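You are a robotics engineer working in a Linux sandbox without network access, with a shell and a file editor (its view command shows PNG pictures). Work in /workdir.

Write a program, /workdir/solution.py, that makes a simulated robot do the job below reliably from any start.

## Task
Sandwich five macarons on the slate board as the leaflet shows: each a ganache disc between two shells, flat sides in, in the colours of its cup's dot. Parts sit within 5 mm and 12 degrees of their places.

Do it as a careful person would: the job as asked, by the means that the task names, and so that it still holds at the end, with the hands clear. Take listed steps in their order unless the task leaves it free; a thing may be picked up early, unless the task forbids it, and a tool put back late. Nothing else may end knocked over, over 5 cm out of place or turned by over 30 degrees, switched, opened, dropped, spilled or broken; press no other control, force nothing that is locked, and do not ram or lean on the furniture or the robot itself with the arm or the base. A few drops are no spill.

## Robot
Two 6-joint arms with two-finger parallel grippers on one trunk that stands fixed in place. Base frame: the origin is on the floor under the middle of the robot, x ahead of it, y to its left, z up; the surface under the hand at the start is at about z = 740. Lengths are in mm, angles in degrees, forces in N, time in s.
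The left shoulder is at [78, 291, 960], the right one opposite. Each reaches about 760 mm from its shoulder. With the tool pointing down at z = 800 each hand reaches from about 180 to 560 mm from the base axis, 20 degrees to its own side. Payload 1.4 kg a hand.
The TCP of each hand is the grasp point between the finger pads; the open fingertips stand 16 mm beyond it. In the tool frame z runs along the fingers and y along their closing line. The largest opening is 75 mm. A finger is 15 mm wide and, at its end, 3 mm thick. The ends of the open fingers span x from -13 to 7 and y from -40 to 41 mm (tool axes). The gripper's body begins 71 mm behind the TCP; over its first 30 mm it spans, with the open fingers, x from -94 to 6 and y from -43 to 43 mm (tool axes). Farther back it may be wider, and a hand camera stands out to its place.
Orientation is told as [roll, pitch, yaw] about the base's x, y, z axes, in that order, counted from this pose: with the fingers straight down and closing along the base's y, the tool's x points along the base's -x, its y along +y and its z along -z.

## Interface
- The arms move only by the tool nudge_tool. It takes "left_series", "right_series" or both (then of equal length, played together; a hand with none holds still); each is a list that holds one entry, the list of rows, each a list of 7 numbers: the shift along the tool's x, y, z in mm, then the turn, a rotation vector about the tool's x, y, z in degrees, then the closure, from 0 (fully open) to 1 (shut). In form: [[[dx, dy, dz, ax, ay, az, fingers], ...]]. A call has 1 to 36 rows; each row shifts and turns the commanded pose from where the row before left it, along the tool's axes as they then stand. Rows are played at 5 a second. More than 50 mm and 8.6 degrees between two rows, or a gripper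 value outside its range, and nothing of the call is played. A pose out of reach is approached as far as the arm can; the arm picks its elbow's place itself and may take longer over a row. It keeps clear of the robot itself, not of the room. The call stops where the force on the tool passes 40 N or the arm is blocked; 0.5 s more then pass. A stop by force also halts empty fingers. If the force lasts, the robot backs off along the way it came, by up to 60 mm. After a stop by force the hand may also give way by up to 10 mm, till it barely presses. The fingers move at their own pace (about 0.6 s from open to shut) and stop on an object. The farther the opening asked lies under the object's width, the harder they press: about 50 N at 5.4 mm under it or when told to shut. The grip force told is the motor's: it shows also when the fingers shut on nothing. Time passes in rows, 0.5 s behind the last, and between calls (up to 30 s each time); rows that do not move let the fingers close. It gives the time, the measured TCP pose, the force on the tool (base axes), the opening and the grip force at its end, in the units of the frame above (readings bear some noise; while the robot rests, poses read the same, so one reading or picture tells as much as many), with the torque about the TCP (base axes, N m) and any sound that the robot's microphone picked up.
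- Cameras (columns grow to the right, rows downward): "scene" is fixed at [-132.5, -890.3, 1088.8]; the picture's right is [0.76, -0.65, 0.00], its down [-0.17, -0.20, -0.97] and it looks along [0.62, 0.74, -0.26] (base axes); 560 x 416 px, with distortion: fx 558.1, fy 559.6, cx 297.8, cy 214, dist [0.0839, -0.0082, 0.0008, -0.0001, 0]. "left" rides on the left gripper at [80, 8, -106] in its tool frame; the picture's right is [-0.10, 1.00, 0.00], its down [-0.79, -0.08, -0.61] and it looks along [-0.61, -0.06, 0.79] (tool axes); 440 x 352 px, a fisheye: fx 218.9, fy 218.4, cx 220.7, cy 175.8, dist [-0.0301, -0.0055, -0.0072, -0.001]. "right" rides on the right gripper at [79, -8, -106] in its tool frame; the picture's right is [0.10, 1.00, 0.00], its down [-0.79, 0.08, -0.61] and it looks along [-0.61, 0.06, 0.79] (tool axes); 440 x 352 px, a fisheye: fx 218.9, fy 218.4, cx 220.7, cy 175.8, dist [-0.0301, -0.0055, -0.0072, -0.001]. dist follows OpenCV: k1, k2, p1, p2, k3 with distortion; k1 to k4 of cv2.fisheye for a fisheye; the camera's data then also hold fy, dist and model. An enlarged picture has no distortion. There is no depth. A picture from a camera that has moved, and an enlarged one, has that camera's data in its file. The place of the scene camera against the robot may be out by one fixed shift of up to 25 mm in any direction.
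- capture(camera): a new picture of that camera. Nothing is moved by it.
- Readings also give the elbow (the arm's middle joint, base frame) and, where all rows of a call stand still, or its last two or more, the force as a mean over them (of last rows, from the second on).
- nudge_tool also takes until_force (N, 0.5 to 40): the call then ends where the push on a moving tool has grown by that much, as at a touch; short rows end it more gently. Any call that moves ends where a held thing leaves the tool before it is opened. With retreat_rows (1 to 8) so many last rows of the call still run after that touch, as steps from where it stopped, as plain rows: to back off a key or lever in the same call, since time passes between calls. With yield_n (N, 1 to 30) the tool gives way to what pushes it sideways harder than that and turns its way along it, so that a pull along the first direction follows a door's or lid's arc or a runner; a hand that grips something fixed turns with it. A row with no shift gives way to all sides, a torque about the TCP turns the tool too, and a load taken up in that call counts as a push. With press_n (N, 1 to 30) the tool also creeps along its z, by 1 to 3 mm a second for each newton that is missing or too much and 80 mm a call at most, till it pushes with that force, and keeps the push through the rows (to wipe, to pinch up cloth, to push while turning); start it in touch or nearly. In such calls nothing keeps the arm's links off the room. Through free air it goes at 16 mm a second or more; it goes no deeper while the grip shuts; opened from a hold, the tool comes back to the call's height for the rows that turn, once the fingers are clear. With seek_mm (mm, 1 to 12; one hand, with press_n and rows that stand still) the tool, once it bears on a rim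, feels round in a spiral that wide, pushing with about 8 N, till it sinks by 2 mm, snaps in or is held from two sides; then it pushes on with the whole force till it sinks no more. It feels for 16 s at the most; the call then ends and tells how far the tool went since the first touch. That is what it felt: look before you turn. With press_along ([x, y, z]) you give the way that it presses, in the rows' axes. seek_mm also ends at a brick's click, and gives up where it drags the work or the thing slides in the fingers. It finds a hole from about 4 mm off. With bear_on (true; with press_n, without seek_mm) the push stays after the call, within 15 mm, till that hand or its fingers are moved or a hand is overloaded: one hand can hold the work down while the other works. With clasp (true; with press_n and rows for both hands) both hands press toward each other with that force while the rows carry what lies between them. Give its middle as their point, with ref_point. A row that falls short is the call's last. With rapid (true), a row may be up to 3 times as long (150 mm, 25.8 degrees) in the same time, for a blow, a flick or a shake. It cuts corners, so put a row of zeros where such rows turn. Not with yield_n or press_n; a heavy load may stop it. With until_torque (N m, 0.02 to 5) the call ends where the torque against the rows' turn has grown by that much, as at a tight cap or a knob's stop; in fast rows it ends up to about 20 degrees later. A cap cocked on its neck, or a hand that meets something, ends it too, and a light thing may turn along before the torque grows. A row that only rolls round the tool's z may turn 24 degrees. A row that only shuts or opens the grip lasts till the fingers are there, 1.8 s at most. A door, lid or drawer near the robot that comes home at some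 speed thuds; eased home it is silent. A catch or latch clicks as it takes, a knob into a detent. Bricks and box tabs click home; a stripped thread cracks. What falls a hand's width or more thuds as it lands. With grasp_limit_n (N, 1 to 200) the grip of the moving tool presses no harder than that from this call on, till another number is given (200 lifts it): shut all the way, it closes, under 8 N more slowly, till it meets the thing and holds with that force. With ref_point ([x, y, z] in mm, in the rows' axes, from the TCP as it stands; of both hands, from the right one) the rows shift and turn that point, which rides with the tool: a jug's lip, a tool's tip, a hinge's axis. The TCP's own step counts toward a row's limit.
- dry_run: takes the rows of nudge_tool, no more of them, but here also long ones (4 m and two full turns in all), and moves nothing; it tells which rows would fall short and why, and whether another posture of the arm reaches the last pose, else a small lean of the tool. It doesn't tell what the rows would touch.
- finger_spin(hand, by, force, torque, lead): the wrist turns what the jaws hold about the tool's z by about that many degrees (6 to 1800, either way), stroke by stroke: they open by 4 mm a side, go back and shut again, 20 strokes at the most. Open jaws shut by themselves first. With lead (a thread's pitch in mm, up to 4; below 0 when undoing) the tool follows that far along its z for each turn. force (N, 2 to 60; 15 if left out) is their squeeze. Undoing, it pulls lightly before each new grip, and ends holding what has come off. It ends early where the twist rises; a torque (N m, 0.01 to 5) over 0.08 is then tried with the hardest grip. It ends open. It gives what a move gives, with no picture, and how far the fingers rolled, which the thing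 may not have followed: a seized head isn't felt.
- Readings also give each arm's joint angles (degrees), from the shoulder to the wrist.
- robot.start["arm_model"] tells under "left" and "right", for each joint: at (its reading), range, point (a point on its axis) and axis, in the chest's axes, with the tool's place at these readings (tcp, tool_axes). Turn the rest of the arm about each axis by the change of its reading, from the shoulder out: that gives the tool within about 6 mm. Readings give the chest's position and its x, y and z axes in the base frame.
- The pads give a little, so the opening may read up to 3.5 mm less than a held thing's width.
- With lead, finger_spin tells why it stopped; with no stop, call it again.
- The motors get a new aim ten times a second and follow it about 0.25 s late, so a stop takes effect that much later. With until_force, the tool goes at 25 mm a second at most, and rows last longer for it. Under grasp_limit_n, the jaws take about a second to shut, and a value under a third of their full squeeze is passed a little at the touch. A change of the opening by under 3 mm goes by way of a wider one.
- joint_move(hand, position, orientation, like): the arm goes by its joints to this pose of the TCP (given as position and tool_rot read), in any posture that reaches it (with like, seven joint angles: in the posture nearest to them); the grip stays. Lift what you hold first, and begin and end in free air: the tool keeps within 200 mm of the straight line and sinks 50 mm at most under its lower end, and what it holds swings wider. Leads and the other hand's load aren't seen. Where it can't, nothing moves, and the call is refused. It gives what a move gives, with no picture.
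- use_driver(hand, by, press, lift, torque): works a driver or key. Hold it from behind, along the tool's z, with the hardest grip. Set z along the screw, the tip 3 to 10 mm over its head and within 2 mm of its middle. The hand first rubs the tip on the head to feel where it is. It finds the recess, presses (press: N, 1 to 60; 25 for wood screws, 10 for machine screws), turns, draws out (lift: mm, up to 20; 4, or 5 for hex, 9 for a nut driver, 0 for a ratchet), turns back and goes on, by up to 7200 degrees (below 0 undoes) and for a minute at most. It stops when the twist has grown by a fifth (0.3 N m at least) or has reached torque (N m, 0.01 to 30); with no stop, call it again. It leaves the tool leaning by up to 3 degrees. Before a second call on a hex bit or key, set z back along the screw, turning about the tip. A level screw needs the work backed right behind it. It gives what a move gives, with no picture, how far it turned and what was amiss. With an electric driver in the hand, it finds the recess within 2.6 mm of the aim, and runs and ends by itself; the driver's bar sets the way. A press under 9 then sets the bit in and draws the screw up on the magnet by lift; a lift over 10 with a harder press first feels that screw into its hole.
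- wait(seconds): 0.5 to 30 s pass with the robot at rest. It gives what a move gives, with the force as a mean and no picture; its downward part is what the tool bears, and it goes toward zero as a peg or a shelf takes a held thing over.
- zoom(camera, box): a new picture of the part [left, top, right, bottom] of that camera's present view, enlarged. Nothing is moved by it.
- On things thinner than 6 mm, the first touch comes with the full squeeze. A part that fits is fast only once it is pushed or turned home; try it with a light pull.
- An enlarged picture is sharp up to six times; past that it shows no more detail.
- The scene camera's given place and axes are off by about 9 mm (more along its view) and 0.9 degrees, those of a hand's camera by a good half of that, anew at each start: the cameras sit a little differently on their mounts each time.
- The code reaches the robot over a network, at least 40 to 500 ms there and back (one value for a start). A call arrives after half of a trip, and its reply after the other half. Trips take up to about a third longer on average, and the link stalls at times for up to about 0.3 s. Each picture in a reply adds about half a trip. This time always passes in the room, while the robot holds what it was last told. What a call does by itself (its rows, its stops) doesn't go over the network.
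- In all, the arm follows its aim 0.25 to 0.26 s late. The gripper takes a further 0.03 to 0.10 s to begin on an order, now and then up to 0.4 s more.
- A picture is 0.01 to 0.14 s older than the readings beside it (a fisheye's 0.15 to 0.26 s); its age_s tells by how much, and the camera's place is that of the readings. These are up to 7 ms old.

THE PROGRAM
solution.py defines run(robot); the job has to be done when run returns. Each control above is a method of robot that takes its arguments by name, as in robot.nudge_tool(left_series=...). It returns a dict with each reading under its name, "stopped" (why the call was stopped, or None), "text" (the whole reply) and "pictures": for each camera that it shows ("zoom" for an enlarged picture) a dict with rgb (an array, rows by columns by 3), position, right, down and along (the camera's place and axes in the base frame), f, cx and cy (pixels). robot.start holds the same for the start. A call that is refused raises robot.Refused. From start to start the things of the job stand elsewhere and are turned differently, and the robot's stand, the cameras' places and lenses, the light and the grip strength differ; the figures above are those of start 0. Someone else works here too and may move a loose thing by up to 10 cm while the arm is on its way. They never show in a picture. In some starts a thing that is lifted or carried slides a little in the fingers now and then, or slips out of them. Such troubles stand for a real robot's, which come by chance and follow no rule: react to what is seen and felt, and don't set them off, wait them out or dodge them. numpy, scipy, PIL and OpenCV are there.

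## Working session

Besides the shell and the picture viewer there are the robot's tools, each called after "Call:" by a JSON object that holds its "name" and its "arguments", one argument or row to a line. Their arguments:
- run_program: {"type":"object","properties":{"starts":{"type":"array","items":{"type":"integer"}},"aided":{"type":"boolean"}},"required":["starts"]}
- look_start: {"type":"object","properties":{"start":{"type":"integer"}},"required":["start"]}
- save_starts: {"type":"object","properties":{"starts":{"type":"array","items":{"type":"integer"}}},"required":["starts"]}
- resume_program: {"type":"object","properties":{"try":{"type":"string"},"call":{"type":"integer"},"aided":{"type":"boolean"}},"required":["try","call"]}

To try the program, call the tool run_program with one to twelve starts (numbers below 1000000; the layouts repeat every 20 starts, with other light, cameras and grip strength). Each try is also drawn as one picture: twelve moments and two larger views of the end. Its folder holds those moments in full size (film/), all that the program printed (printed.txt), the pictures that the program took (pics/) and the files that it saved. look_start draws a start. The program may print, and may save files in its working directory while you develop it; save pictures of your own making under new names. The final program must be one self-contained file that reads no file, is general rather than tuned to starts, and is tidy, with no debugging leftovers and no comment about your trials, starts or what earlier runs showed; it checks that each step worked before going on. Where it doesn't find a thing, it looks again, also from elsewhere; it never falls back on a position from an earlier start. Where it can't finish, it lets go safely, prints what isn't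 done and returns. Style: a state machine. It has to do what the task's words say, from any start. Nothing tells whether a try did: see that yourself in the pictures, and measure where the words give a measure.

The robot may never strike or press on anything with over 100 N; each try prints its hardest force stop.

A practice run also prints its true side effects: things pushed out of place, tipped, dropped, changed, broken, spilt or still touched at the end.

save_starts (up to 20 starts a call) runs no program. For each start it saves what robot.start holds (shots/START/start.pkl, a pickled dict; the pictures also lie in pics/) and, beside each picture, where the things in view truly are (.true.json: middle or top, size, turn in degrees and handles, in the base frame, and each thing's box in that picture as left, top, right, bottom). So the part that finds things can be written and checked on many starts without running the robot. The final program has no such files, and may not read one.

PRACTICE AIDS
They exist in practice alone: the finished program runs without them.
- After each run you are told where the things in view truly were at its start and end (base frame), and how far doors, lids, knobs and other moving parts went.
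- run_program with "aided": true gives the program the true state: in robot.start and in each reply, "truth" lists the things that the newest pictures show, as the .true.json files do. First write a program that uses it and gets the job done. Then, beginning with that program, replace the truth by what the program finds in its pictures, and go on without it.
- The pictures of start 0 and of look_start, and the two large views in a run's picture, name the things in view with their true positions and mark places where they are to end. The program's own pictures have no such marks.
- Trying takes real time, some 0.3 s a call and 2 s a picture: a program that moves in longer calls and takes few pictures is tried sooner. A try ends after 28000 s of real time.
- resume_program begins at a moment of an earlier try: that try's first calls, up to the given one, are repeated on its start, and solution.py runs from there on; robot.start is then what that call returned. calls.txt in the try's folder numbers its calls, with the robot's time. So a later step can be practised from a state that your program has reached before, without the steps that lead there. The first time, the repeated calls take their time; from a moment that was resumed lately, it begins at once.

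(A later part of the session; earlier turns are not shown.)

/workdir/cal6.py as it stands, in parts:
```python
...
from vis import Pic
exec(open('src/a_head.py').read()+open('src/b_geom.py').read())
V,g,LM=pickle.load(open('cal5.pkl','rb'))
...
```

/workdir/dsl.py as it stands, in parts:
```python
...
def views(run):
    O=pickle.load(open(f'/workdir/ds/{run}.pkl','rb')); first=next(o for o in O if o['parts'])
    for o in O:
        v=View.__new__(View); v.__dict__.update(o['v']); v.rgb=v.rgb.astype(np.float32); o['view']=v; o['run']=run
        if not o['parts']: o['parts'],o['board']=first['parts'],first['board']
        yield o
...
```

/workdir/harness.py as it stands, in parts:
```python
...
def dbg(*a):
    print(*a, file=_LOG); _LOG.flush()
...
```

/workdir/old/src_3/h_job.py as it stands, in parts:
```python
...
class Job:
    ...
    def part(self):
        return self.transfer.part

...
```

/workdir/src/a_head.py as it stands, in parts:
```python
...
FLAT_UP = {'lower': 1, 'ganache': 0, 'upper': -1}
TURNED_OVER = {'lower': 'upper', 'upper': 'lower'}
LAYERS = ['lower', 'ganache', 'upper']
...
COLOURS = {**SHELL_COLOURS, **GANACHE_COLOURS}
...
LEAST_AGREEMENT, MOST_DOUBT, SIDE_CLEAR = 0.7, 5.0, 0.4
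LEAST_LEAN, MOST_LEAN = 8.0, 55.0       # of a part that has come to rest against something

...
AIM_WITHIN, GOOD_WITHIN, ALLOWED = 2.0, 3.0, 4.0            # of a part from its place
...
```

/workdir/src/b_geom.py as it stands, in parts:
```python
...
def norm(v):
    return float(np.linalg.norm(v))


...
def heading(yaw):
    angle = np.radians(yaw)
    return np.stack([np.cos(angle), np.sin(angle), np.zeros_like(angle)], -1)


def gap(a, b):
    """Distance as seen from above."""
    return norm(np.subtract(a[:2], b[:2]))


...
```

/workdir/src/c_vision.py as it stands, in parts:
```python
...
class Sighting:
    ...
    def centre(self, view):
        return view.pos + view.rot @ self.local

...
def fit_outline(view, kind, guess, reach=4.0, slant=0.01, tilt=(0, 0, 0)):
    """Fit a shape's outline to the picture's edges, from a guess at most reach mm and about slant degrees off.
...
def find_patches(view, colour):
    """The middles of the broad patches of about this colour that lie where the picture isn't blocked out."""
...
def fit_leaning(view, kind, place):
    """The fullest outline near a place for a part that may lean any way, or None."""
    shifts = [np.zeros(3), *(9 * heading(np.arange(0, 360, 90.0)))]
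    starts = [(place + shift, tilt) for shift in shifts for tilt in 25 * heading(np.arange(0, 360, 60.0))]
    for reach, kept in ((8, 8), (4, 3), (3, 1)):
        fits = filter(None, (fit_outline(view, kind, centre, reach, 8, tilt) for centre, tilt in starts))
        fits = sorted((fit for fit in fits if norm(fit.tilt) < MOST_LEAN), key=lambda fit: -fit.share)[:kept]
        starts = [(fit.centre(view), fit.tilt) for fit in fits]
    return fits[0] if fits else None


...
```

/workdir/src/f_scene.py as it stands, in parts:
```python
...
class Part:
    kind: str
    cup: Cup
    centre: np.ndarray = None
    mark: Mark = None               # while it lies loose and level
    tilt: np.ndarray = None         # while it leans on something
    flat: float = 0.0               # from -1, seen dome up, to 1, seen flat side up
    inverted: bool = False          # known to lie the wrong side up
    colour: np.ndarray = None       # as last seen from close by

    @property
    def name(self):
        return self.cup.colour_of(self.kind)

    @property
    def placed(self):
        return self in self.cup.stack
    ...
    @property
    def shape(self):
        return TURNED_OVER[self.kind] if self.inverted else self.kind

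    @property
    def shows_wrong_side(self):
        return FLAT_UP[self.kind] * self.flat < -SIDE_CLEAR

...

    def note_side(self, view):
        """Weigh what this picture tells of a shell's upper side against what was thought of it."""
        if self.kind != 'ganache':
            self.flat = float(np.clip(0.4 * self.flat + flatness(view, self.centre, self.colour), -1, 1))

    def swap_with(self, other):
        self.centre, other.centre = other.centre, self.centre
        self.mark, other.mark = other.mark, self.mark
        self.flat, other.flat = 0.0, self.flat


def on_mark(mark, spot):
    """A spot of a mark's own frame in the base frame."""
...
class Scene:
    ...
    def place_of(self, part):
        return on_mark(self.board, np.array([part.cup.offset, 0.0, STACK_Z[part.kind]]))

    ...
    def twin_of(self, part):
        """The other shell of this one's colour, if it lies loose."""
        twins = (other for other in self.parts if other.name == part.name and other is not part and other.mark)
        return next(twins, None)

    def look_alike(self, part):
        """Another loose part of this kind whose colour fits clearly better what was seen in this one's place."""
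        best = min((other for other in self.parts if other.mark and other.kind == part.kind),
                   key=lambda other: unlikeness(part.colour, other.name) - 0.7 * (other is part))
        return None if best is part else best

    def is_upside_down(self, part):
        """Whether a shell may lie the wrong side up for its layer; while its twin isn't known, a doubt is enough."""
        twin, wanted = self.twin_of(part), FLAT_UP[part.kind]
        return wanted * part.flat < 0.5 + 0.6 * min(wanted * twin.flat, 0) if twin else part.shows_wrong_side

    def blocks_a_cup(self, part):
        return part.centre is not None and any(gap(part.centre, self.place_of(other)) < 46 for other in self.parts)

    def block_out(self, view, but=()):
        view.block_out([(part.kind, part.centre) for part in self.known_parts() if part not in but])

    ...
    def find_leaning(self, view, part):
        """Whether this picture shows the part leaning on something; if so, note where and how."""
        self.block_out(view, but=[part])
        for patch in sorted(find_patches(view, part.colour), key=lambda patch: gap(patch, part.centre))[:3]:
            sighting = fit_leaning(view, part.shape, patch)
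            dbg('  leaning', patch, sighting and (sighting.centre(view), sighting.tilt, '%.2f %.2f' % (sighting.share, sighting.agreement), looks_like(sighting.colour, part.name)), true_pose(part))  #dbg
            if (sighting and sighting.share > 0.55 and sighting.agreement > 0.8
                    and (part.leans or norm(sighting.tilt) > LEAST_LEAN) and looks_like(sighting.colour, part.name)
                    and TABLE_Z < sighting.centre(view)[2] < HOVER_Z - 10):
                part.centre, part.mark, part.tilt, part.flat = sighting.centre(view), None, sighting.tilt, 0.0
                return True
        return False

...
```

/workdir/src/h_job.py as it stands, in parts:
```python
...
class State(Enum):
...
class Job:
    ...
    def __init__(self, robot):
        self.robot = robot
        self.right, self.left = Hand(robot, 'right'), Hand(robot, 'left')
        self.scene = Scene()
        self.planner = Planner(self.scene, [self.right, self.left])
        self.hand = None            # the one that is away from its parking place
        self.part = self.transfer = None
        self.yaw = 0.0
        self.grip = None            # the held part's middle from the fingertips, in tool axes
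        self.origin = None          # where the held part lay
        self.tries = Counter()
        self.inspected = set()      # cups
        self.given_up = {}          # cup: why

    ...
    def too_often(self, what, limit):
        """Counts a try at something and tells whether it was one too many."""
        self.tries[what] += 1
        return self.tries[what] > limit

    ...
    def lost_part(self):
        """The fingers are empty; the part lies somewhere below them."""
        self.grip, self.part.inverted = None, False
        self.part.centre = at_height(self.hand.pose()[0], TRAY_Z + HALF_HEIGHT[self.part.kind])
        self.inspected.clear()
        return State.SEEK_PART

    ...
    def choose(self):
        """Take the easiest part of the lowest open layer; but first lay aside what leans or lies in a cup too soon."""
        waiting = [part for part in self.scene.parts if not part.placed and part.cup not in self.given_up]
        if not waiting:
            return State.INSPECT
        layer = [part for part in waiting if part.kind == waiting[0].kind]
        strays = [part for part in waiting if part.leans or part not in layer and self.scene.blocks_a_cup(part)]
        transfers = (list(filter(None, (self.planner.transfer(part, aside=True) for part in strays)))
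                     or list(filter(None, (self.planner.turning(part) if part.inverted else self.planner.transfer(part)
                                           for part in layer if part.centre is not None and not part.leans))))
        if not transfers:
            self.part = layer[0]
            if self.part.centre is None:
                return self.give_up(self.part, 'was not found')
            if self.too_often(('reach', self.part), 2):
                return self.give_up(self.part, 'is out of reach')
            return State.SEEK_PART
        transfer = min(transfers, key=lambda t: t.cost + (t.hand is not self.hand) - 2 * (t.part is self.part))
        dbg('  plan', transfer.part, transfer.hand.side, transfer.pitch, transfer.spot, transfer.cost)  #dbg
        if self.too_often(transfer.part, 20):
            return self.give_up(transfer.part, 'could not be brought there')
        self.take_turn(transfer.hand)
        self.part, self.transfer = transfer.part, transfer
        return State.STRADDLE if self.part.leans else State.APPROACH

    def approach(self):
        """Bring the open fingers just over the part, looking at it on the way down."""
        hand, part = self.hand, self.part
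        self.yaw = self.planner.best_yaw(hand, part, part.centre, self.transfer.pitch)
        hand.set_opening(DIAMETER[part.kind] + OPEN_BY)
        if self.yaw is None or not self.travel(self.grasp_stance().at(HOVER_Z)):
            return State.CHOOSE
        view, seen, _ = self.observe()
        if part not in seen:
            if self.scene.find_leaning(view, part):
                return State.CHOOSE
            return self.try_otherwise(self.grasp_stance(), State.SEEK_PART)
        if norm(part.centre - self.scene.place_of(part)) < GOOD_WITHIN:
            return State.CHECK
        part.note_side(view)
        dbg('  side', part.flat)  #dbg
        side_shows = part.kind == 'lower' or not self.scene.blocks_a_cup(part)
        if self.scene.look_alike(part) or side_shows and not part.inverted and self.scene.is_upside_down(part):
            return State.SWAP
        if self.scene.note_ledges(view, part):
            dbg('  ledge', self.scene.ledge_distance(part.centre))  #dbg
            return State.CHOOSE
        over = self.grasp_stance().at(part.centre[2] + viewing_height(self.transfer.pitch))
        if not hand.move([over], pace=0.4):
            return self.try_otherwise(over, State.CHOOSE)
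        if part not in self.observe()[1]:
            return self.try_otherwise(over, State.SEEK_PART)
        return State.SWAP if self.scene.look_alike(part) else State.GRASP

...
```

```bash
cd /workdir && cat t82.py replay.py lib.py; grep -n "def fit_outline" -B2 -A62 src/c_vision.py
```

```text
from dsl import *
np.set_printoptions(precision=1)
run,name,n0=sys.argv[1],sys.argv[2],int(sys.argv[3])
col=np.array(COLOURS[name],float); k=0
for o in views(run):
    if o['n']<n0: continue
    T=[t for t in o['truth'] if t['name'].startswith(name)]
    if not T: continue
    v=o['view']; v.block_out([(kd,c) for kd,nm,c,pl in o['parts'] if c is not None and nm!=name])
    t0=time.time(); P=find_patches(v,col)
    print(o['n'],o['caller'],'zoom' if v.fisheye is None else 'wide','scale %.1f'%v.pixels_per_mm(np.array(T[0]['centre'])),T[0]['centre'],T[0]['tilt'],len(P))
    for p in P:
        s=fit_leaning(v,'ganache',p)
        print('     ',p,s and (s.centre(v),s.tilt,round(norm(s.tilt)),'%.2f %.2f'%(s.share,s.agreement)),'%.1f s'%(time.time()-t0))
    k+=1
    if k>24: break
# replays a recorded run with the code that made it, and stores its views with what was known and true
from lib import *
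import lib
class Replay:
    class Refused(Exception): pass
    def __init__(s,R): s.R=R; s.start=R[0][2]; s.n=0
    def __getattr__(s,name):
        def call(**kw):
            s.n+=1; assert s.R[s.n][0]==name,(s.n,name,s.R[s.n][0]); return s.R[s.n][2]
        return call
for run in sys.argv[1:]:
    R=records(run); rob=Replay(R); job=Job(rob); out=[]
    look=Hand.look
    def spy(h,close_up=False):
        v=look(h,close_up); sc=job.scene
        out.append(dict(n=rob.n,view=v,side=h.side,truth=R[rob.n][2].get('truth'),caller=[f.name for f in __import__('traceback').extract_stack()][-3],
            parts=[(p.kind,p.name,None if p.centre is None else p.centre.copy(),p.placed) for p in sc.parts],board=sc.board and (sc.board.centre,sc.board.yaw),
            target=job.transfer and sc.parts.index(job.part),grip=job.grip,pose=h.pose()))
        return v
    Hand.look=spy
    try: job.run()
    except Exception as e: print('diverged',repr(e))
    Hand.look=look
    for o in out:
        v=o.pop('view'); o['v']=dict(v.__dict__,rgb=v.rgb.astype(np.uint8),sightings=[],cover=None)
    pickle.dump(out,open(f'ds/{run}.pkl','wb')); print(run,len(out),rob.n,len(R))
import pickle,glob,sys,json,time
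exec(''.join(open(f).read() for f in sorted(glob.glob('/workdir/src/*.py'))))
from mont import mont
np.set_printoptions(suppress=True,linewidth=200,precision=2)
def raw_view(pic,side,R=None,p=None,opening=75.):
    v=View(pic,None,opening,1); Rc=Rotation.from_matrix(np.array([pic['right'],pic['down'],pic['along']]).T).as_matrix()
    v.rot=Rc if R is None else R; v.pos=np.array(pic['position']) if p is None else p
    s=1 if side=='left' else -1
    Rm=Rotation.from_matrix(np.array([[-0.098*s,0.995,0],[-0.787,-0.078*s,-0.612],[-0.609,-0.06*s,0.791]]).T).as_matrix()
    Rt=v.rot@Rm.T; pt=v.pos-Rt@CAMERA_MOUNT[side]; v.Rm=Rm
    v.gripper=[pt+((c+[0,opening/2,0])*[1,sg,1])@Rt.T for c in FINGER_ENDS for sg in(1,-1)]+[pt+GRIPPER_BODY@Rt.T]
    v.block_out(); return v
def dbg(*a):
    if VERBOSE: print(*a)
VERBOSE=False
TRUTH=[]
def records(run):
    f=open(f'/workdir/runs/{run}/rec.pkl','rb'); o=[]
    while True:
        try: o.append(pickle.load(f))
        except EOFError: return o
class Stub:
    class Refused(Exception): pass
    def __init__(s,start): s.start=start
def start_of(n): return pickle.load(open(f'/workdir/shots/{n}/start.pkl','rb'))
def true_offset(p): return ''
class Replay:
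    class Refused(Exception): pass
    def __init__(s,R): s.R=R; s.start=R[0][2]; s.n=0
    def __getattr__(s,name):
        def call(**kw):
            s.n+=1; assert s.R[s.n][0]==name,(s.n,name,s.R[s.n][0]); return s.R[s.n][2]
        return call
import os
def load_pic(f):
    d=json.load(open(f[:-4]+'.json')); d={k:(np.array(v) if isinstance(v,list) else v) for k,v in d.items()}
    d['rgb']=cv2.imread(f)[...,::-1].copy(); return d
class PicReplay:
    """replays only the pictures of a run; moves report nothing new"""
    class Refused(Exception): pass
    def __init__(s,run,start):
        s.start=start; s.files=[f for f in sorted(glob.glob(f'/workdir/runs/{run}/pics/*.png')) if not os.path.basename(f).startswith('000')]; s.n=0
    def nudge_tool(s,**kw): return {**{k:v for k,v in s.start.items() if k!='pictures'},'stopped':None}
    def _next(s,key):
        f=s.files[s.n]; s.n+=1; assert f.endswith(key+'.png'),(f,key); return {'pictures':{key:load_pic(f)}}
    def capture(s,camera): return s._next(camera)
    def zoom(s,camera,box): return s._next('zoom')
def surveyed(run):
    """a Job after the survey of a recorded run"""
    R=records(run); job=Job(Replay(R)); st=State.SURVEY
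    while st is State.SURVEY: st=job.survey()
    return job,R
def true_pose(p): return ''
272-
273-
274:def fit_outline(view, kind, guess, reach=4.0, slant=0.01, tilt=(0, 0, 0)):
275-    """Fit a shape's outline to the picture's edges, from a guess at most reach mm and about slant degrees off.
276-
277-    On the near side an edge may be the top's brink or the bottom of the flank, whichever it is closer to."""
278-    centre, tilt, level = np.array(guess, float), np.array(tilt, float), view.level(guess)
279-    scale = view.pixels_per_mm(centre)
280-    if (centre - view.pos) @ view.rot[:, 2] < 40 or scale * DIAMETER[kind] < 11:
281-        return None
282-    colour = None
283-    if kind in LAYERS:
284-        colour = view.colour_around(centre + UP * HALF_HEIGHT[kind] * 0.8, 11, level)
285-        if colour is None:
286-            return None
287-    tolerance = 0.35 + (0.3 if kind in LAYERS else 0.1) * scale
288-    for span, leeway in ((reach, 0.1), (reach / 2, 0.5), (1.2, 8)):
289-        face, whole = (shapes[kind] @ turn(tilt).T for shapes in (FACES, SHAPES))
290-        offsets, pixels, normals = outline(view, face, centre)
291-        flank = np.subtract(*[(view.pixels(shape + centre) @ normals.T).max(0) for shape in (whole, face)])
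292-        shifts, clear, runs_on = find_edges(view, pixels + normals * flank[:, None] / 2, normals,
293-                                            max(2.5, span * scale) + flank.max() / 2, colour, kind)
294-        shifts += flank / 2
295-        seen = np.all([view.shows(pixels + normals * step[:, None], level)
296-                       for step in (0 * flank - 2, flank / 2, flank + 2)], 0)
297-        use = seen & clear & ~(runs_on & (span == reach))
298-        if use.sum() < 12:
299-            return None
300-        nudged = [offsets + axis for axis in np.eye(3)] + [offsets @ turn(axis).T for axis in np.eye(3)[:2]]
301-        jac = ((view.pixels(np.array(nudged) + centre) - pixels) * normals).sum(2).T
302-        step = np.zeros(5)
303-        for width in tolerance * np.array([8, 4, 3, 2, 1.5, 1, 1, 1]):
304-            edges = shifts - flank * (shifts - jac @ step > flank / 2)
305-            weights = use / (1 + ((edges - jac @ step) / width) ** 2) ** 2
306-            weights /= 1 + (flank / width / 2) ** 2 * (width > tolerance)
307-            normal = jac.T @ (jac * weights[:, None])
308-            prior = np.diag(width / np.array([8, 8, leeway, slant, slant])) ** 2
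309-            step = np.linalg.solve(normal + prior, jac.T @ (weights * edges))
310-        centre, tilt = centre + step[:3], tilt + [*step[3:], 0]
311-    fitted = use & (np.abs(edges - jac @ step) < 2 * tolerance)
312-    distance = norm(centre - view.pos)
313-    sight = (centre - view.pos) / distance
314-    size_error = (0.12 + 0.25 / scale) / (DIAMETER[kind] / 2)
315-    spread = (np.linalg.inv((normal + prior * [0, 0, 0, 1, 1]) / (1.5 * tolerance) ** 2 + np.eye(5) / 50 ** 2)[:3, :3]
316-              + np.eye(3) * (0.1 + 0.2 / scale) ** 2 + np.outer(sight, sight) * (size_error * distance) ** 2)
317-    weights = np.linalg.cholesky(np.linalg.inv(spread)).T @ view.rot
318-    agreement = fitted.sum() / max(np.sum(fitted | seen & ~runs_on), 1)
319-    return Sighting((centre - view.pos) @ view.rot, weights, fitted.mean(), agreement, colour, tilt)
320-
321-
322-def find_patches(view, colour):
323-    """The middles of the broad patches of about this colour that lie where the picture isn't blocked out."""
324-    step = 2.0
325-    steps = np.arange(-200, 200, step)
326-    plane = at_height(view.pos, RIM_Z) + np.stack(np.broadcast_arrays(steps[:, None], steps, 0), -1)
327-    pixels = view.pixels(plane)
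328-    rgb = view.colours(pixels)
329-    alike = (np.linalg.norm(chroma(rgb) - chroma(colour), axis=-1) < 0.03 + 0.25 * norm(chroma(colour) - 1 / 3))
330-    alike &= (np.abs(np.log((rgb.sum(-1) + 1) / colour.sum())) < 0.6) & view.shows(pixels, level=0)
331-    alike = cv2.morphologyEx(alike.astype(np.uint8), cv2.MORPH_OPEN, np.ones((5, 5)))
332-    _, _, stats, middles = cv2.connectedComponentsWithStats(alike)
333-    areas = stats[1:, cv2.CC_STAT_AREA] * step ** 2
334-    return [plane[int(row), int(column)] for (column, row), area in zip(middles[1:], areas) if 250 < area < 3500]
335-
336-
```

```bash
cd /workdir && nproc && cat dsl.py && cp -r src old/src_4 && sed -i "s/^from lib import \*$/from lib import *\nimport os\nif os.environ.get('X'): exec(open(os.environ['X']).read())/" replay.py && time (for r in 223 226 227 229 232 233 234 235; do X=x_lean.py OMP_NUM_THREADS=1 python3 replay.py 033_start$r & done; wait)
```

```text
Shell command timed out.
Tool interaction exceeded 880.0 seconds.
```

```bash

```

```text
(no output)
```

```bash
cd /workdir; nproc; free -g | head -2; pgrep -af replay.py | head; ls -la ds | grep 033; ls old; ls -la runs/033_start227/rec.pkl; cat dsl.py; head -5 replay.py
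```

```text
2
               total        used        free      shared  buff/cache   available
Mem:               3           0           3           0           0           3
final_1.py
final_2.py
src009
src012
src_0311
src_3
src_4
src_d
-rw-r--r-- 1 agent agent 146619494 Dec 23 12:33 runs/033_start227/rec.pkl
from lib import *
import lib
KIND=lambda t:'ganache' if 'ganache' in t['name'] else 'lower' if t['tilt']>90 else 'upper'
def views(run):
    O=pickle.load(open(f'/workdir/ds/{run}.pkl','rb')); first=next(o for o in O if o['parts'])
    for o in O:
        v=View.__new__(View); v.__dict__.update(o['v']); v.rgb=v.rgb.astype(np.float32); o['view']=v; o['run']=run
        if not o['parts']: o['parts'],o['board']=first['parts'],first['board']
        yield o
def mine(o):
    "true things in my frame, by the level motion that fits the nearby ones best"
    T=[(KIND(t),t['name'].split()[0],np.array(t['centre'])) for t in o['truth'] if t['size'][0]<50]
    P=[(c,p[2]) for k,n,c in T for p in o['parts'] if p[2] is not None and not p[3] and p[1]==n and gap(c,p[2])<40 and c[2]<752]
    for t in o['truth']:
        if 'slate' in t['name']:
            B=Mark(at_height(t['centre'],0),t['yaw']); M=Mark(*o['board'])
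            for off in CUP_OFFSETS:
                for k in('rim','dot'):
                    sp=board_spot(k,off); c=on_mark(B,sp-[0,TRUE_Y,0]); P.append((c,on_mark(M,sp))); T.append((k,k,c))
    v=o['view']; at=v.on_plane(v.middle,750) if v.fisheye is None else v.pos
    P=sorted(P,key=lambda p:gap(p[1],o['pose'][0]))[:7]
    m,f=overlay(P,4)
    return [] if m is None else [(k,n,on_mark(m,c)) for k,n,c in T]
TRUE_Y=-13.5
def crop(v,c,size=120,r=30):
    p=v.pixels(c); s=size/2/(r*v.pixels_per_mm(c))
    M=np.array([[-s,0,size/2+s*p[0]],[0,-s,size/2+s*p[1]]])
    return cv2.warpAffine(v.rgb[...,::-1].astype(np.uint8),M,(size,size),flags=cv2.INTER_CUBIC),lambda q:q@M[:,:2].T+M[:,2]
def label(im,t): cv2.putText(im,t,(2,10),0,.36,(255,255,255),2); cv2.putText(im,t,(2,10),0,.36,(0,0,0),1)
RUNS=['009_start0','009_start6','009_start8','009_start13']
# replays a recorded run with the code that made it, and stores its views with what was known and true
from lib import *
import os
if os.environ.get('X'): exec(open(os.environ['X']).read())
import lib
```

```bash
cd /workdir && time X=x_lean.py OMP_NUM_THREADS=1 timeout 420 python3 replay.py 033_start227; tail -1 runs/033_start227/log.txt
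```

```text
Not done: the brown upper shell is not in its place; the brown upper shell could not be brought there.
033_start227 258 734 735
real 1680.0309717655182 cpu 167.507436327 ended Wed Dec 23 12:33:28 2026
real	2m34.084s
user	2m32.452s
sys	0m2.058s
```

```bash
cd /workdir && cat > t86.py <<'EOF'
from dsl import *
np.set_printoptions(precision=1)
run,name,n0,n1=sys.argv[1],sys.argv[2],int(sys.argv[3]),int(sys.argv[4])
col=np.array(COLOURS[name],float); k=0
for o in views(run):
    if not n0<=o['n']<=n1: continue
    T=[t for t in o['truth'] if t['name'].startswith(name) and 8<t['tilt']<172]
    if not T: continue
    v=o['view']; v.block_out([(kd,c) for kd,nm,c,pl in o['parts'] if c is not None and (nm!=name or pl)])
    P=[p for p in find_patches(v,col) if gap(p,T[0]['centre'])<30]
    print(o['n'],o['caller'],'zoom' if v.fisheye is None else 'wide',T[0]['centre'],T[0]['tilt'],len(P),end=' ')
    for p in P[:1]:
      for kind in('upper','lower'):
        s=fit_leaning(v,kind,p)
        print(' |',kind,s and (s.centre(v),round(norm(s.tilt)),'%.2f %.2f'%(s.share,s.agreement)),end='')
    print()
    k+=1
    if k>22: break
EOF
timeout 300 python3 t86.py 033_start227 brown 500 734
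```

```text
566 seek_part wide [473.0, -245.0, 753.0] 142 1  | upper (array([ 482.5, -249.6,  756.1]), 41, '0.71 0.87') | lower (array([ 483.1, -250.1,  749.8]), 39, '0.86 1.00')
568 straddle zoom [473.0, -245.0, 753.0] 142 1  | upper (array([ 480.6, -249.3,  758.4]), 41, '0.57 0.70') | lower (array([ 481.9, -250.5,  752.1]), 38, '0.80 0.94')
570 straddle zoom [473.0, -245.0, 753.0] 142 1  | upper (array([ 478.1, -249.9,  760.8]), 41, '0.61 0.76') | lower None
572 seek_part wide [473.0, -245.0, 753.0] 142 1  | upper (array([ 482.6, -252.5,  758.9]), 43, '0.75 0.75') | lower (array([ 481.1, -251.8,  753.3]), 40, '0.96 1.00')
574 seek_part wide [473.0, -245.0, 753.0] 142 1  | upper (array([ 479.8, -250.9,  760.2]), 41, '0.68 0.83') | lower (array([ 482.6, -251.2,  752.3]), 39, '0.75 0.89')
576 straddle zoom [473.0, -245.0, 753.0] 142 0 
578 seek_part wide [473.0, -245.0, 753.0] 142 1  | upper (array([ 482.7, -253.6,  759. ]), 44, '0.75 0.75') | lower (array([ 480.9, -253.1,  753.8]), 40, '0.95 0.98')
580 straddle zoom [473.0, -245.0, 753.0] 142 1  | upper (array([ 480.4, -250.9,  759.4]), 41, '0.66 0.79') | lower (array([ 480.8, -252.3,  754.5]), 38, '0.80 0.92')
582 seek_part wide [473.0, -245.0, 753.0] 142 1  | upper (array([ 484.4, -253.2,  755.4]), 42, '0.77 0.77') | lower (array([ 483.1, -252.5,  749.5]), 40, '0.95 0.95')
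584 seek_part wide [473.0, -245.0, 753.0] 142 1  | upper (array([ 482.3, -251.1,  757.2]), 41, '0.75 0.89') | lower (array([ 489. , -250.7,  745.1]), 40, '0.82 0.94')
586 straddle zoom [473.0, -245.0, 753.0] 142 0 
588 seek_part wide [473.0, -245.0, 753.0] 142 1  | upper (array([ 483. , -253.7,  758.9]), 44, '0.77 0.77') | lower (array([ 480.9, -252.9,  753.8]), 39, '0.98 0.98')
590 seek_part wide [473.0, -245.0, 753.0] 142 1  | upper (array([ 486.8, -251.9,  752.4]), 42, '0.73 0.85') | lower (array([ 488.2, -251.3,  745.8]), 38, '0.71 0.87')
592 straddle zoom [473.0, -245.0, 753.0] 142 0 
594 seek_part wide [473.0, -245.0, 753.0] 142 1  | upper (array([ 481.9, -254. ,  761.1]), 44, '0.71 0.71') | lower (array([ 481.8, -252.4,  752.4]), 40, '0.98 0.98')
596 seek_part wide [473.0, -245.0, 753.0] 142 1  | upper (array([ 482.8, -250.6,  756.8]), 40, '0.75 0.89') | lower (array([ 490.1, -250. ,  743.7]), 38, '0.82 0.98')
598 straddle zoom [473.0, -245.0, 753.0] 142 1  | upper (array([ 480.7, -250.3,  758.7]), 41, '0.61 0.74') | lower (array([ 481.6, -251.3,  752.9]), 38, '0.79 0.92')
600 seek_part wide [473.0, -245.0, 753.0] 142 1  | upper (array([ 484. , -253.4,  755.7]), 42, '0.75 0.75') | lower (array([ 483. , -252.2,  749.1]), 39, '0.95 1.00')
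602 seek_part wide [473.0, -245.0, 753.0] 142 1  | upper (array([ 482.3, -251.1,  757.1]), 41, '0.73 0.91') | lower (array([ 487.1, -250.7,  747.9]), 40, '0.82 0.98')
604 straddle zoom [473.0, -245.0, 753.0] 142 0 
606 seek_part wide [473.0, -245.0, 753.0] 142 1  | upper (array([ 483.5, -251.7,  756.8]), 41, '0.73 0.73') | lower (array([ 482.2, -252.4,  751.9]), 40, '0.96 0.96')
608 seek_part wide [473.0, -245.0, 753.0] 142 1  | upper (array([ 490.2, -250.2,  747.6]), 38, '0.70 0.87') | lower (array([ 486.9, -250.4,  747.7]), 38, '0.77 0.93')
610 straddle zoom [473.0, -245.0, 753.0] 142 1  | upper (array([ 479.7, -249.8,  760.4]), 41, '0.66 0.79') | lower (array([ 481.8, -250.9,  753.2]), 38, '0.73 0.87')
```

```bash
cd /workdir && python3 - <<'EOF'
def sub(path, old, new, n=1):
    s = open(path).read(); assert s.count(old) == n, (path, old, s.count(old)); open(path, 'w').write(s.replace(old, new))
A, C, F, G, H = 'src/a_head.py', 'src/c_vision.py', 'src/f_scene.py', 'src/g_plan.py', 'src/h_job.py'
sub(C, '''    """The fullest outline near a place for a part that may lean any way, or None."""
    shifts = [np.zeros(3), *(9 * heading(np.arange(0, 360, 90.0)))]
    starts = [(place + shift, tilt) for shift in shifts for tilt in 25 * heading(np.arange(0, 360, 60.0))]
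    for reach, kept in ((8, 8), (4, 3), (3, 1)):
        fits = filter(None, (fit_outline(view, kind, centre, reach, 8, tilt) for centre, tilt in starts))
        fits = sorted((fit for fit in fits if norm(fit.tilt) < MOST_LEAN), key=lambda fit: -fit.share)[:kept]
        starts = [(fit.centre(view), fit.tilt) for fit in fits]
    return fits[0] if fits else None
''', '''    """The fullest outline near a place for a part that may lean any way, with either side up; or None."""
    shifts = [np.zeros(3), *(9 * heading(np.arange(0, 360, 90.0)))]
    best = []
    for shape in sorted({kind, TURNED_OVER[kind]}):
        starts = [(place + shift, tilt) for shift in shifts for tilt in 25 * heading(np.arange(0, 360, 60.0))]
        for reach, kept in ((8, 8), (4, 3), (3, 1)):
            fits = filter(None, (fit_outline(view, shape, centre, reach, 8, tilt) for centre, tilt in starts))
            fits = sorted((fit for fit in fits if norm(fit.tilt) < MOST_LEAN), key=lambda fit: -fit.share)[:kept]
            starts = [(fit.centre(view), fit.tilt) for fit in fits]
        best += fits
    return max(best, key=lambda fit: fit.share, default=None)
''')
sub(A, "TURNED_OVER = {'lower': 'upper', 'upper': 'lower'}", "TURNED_OVER = {'lower': 'upper', 'ganache': 'ganache', 'upper': 'lower'}")
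sub(A, "LEAST_LEAN, MOST_LEAN = 8.0, 55.0 ", "LEAST_LEAN, MOST_LEAN = 8.0, 58.0 ")
sub(F, '''    inverted: bool = False          # known to lie the wrong side up
''', '''    tumbled: bool = False           # it has fallen, and its upper side hasn't been made out since
    inverted: bool = False          # known to lie the wrong side up
''')
sub(F, '''    def shape(self):
        return TURNED_OVER[self.kind] if self.inverted else self.kind
''', '''    def shape(self):
        """What it is seen and held as; a leaning shell is held as deep as an upper one."""
        if self.leans and self.kind == 'lower':
            return 'upper'
        return TURNED_OVER[self.kind] if self.inverted else self.kind
''')
sub(F, '''        self.mark, other.mark = other.mark, self.mark
        self.flat, other.flat = 0.0, self.flat
''', '''        self.mark, other.mark = other.mark, self.mark
        self.tumbled, other.tumbled = other.tumbled, self.tumbled
        self.inverted = other.inverted = False
        self.flat, other.flat = 0.0, self.flat
''')
sub(F, '''    def is_upside_down(self, part):
        """Whether a shell may lie the wrong side up for its layer; while its twin isn't known, a doubt is enough."""
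        twin, wanted = self.twin_of(part), FLAT_UP[part.kind]
''', '''    def shows_side(self, part):
        """Whether it is a shell whose edge can be made out; on its stack, an upper one's merges with the lower's."""
        return part.kind == 'lower' or part.kind == 'upper' and gap(part.centre, self.place_of(part)) > 15

    def may_be_upside_down(self, part):
        """Whether a shell newly seems to lie the wrong side up; while its twin isn't known, a doubt is enough."""
        if part.tumbled or part.inverted or not self.shows_side(part):
            return False
        twin, wanted = self.twin_of(part), FLAT_UP[part.kind]
''')
sub(F, '''    def block_out(self, view, but=()):
        view.block_out([(part.kind''', '''    def wants_free_spot(self, part, layer):
        """Whether a part should first be laid aside: it leans, its side isn't known, or it lies in a cup too soon."""
        return part.leans or part.tumbled and self.shows_side(part) or part not in layer and self.blocks_a_cup(part)

    def block_out(self, view, but=()):
        view.block_out([(part.kind''')
sub(F, '''            sighting = fit_leaning(view, part.shape, patch)
''', '''            sighting = fit_leaning(view, part.kind, patch)
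''')
sub(F, '''            if (sighting and sighting.share > 0.55 and sighting.agreement > 0.8
''', '''            if (sighting and sighting.share > 0.55 and sighting.agreement > (0.72 if part.leans else 0.8)
''')
sub(F, '''                part.centre, part.mark, part.tilt, part.flat = sighting.centre(view), None, sighting.tilt, 0.0
''', '''                part.centre, part.mark, part.tilt = sighting.centre(view), None, sighting.tilt
                part.note_fall()
''')
sub(F, '''    def note_side(self, view):''', '''    def note_fall(self):
        self.flat, self.tumbled, self.inverted = 0.0, True, False

    def note_side(self, view):''')
sub(H, '''        self.grip, self.part.inverted = None, False
''', '''        self.grip = None
        self.part.note_fall()
''')
sub(H, '''        """Take the easiest part of the lowest open layer; but first lay aside what leans or lies in a cup too soon."""''',
       '''        """Take the easiest part of the lowest open layer, unless one has to be laid aside first."""''')
sub(H, '''[part for part in waiting if part.leans or part not in layer and self.scene.blocks_a_cup(part)]''',
       '''[part for part in waiting if self.scene.wants_free_spot(part, layer)]''')
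sub(H, '''        if norm(part.centre - self.scene.place_of(part)) < GOOD_WITHIN:
            return State.CHECK
        part.note_side(view)
        dbg('  side', part.flat)  #dbg
        side_shows = part.kind == 'lower' or not self.scene.blocks_a_cup(part)
        if self.scene.look_alike(part) or side_shows and not part.inverted and self.scene.is_upside_down(part):
            return State.SWAP
''', '''        if norm(part.centre - self.scene.place_of(part)) < GOOD_WITHIN and not part.inverted:
            return State.CHECK
        if self.scene.shows_side(part):
            part.note_side(view)
            dbg('  side', part.flat)  #dbg
            if part.tumbled and (abs(part.flat) > 0.6 or self.too_often(('side', part), 4)):
                part.tumbled = False
                return State.CHOOSE
        if self.scene.look_alike(part) or self.scene.may_be_upside_down(part):
            return State.SWAP
''')
EOF
grep -n "def swap" -A18 src/h_job.py; grep -n "def check" -A22 src/h_job.py
```

```text
285:    def swap(self):
286-        """The thing has another part's colour, or the wrong side up: the two change roles, or it gets another look.
287-
288-        A shell that still shows the wrong side after that has to be turned over."""
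289-        part, other = self.part, self.scene.look_alike(self.part)
290-        self.rise()
291-        if self.too_often(('swap', part), 7):
292-            return self.give_up(part, 'lies the wrong side up')
293-        if other is None and part.shows_wrong_side and self.tries['swap', part] > 2:
294-            part.inverted = True
295-            return State.CHOOSE
296-        other = other or self.scene.twin_of(part)
297-        if other is None:
298-            return self.try_otherwise(self.grasp_stance(), State.CHOOSE)
299-        part.swap_with(other)
300-        return State.CHOOSE
301-
302-    def grasp(self):
303-        """Go down round the part, shut gently and lift it.  A hand whose fingers have slid off goes deeper."""
409:    def check(self):
410-        """See that the part lies where it should; if not, it counts as loose again."""
411-        part = self.part
412-        view, seen, board_seen = self.observe()
413-        if part not in seen:
414-            return State.SEEK_PART
415-        if self.transfer.spot is not None:
416-            return State.CHOOSE
417-        if not board_seen:
418-            return State.SEEK_BOARD
419-        part.note_side(view)
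420-        if part.kind == 'lower' and part.shows_wrong_side:
421-            return State.SWAP
422-        off = gap(part.centre, self.scene.place_of(part))
423-        dbg('  check', part.centre - self.scene.place_of(part), part.flat, true_offset(part))  #dbg
424-        if off < GOOD_WITHIN or off < ALLOWED and self.too_often(('mend', part), 2):
425-            part.mark = None
426-            part.cup.stack.append(part)
427-        return State.CHOOSE
428-
429-    def seek_part(self):
430-        """Look for a part from one place after another, till it is seen where the fingers can take it."""
431-        scene, part = self.scene, self.part
```

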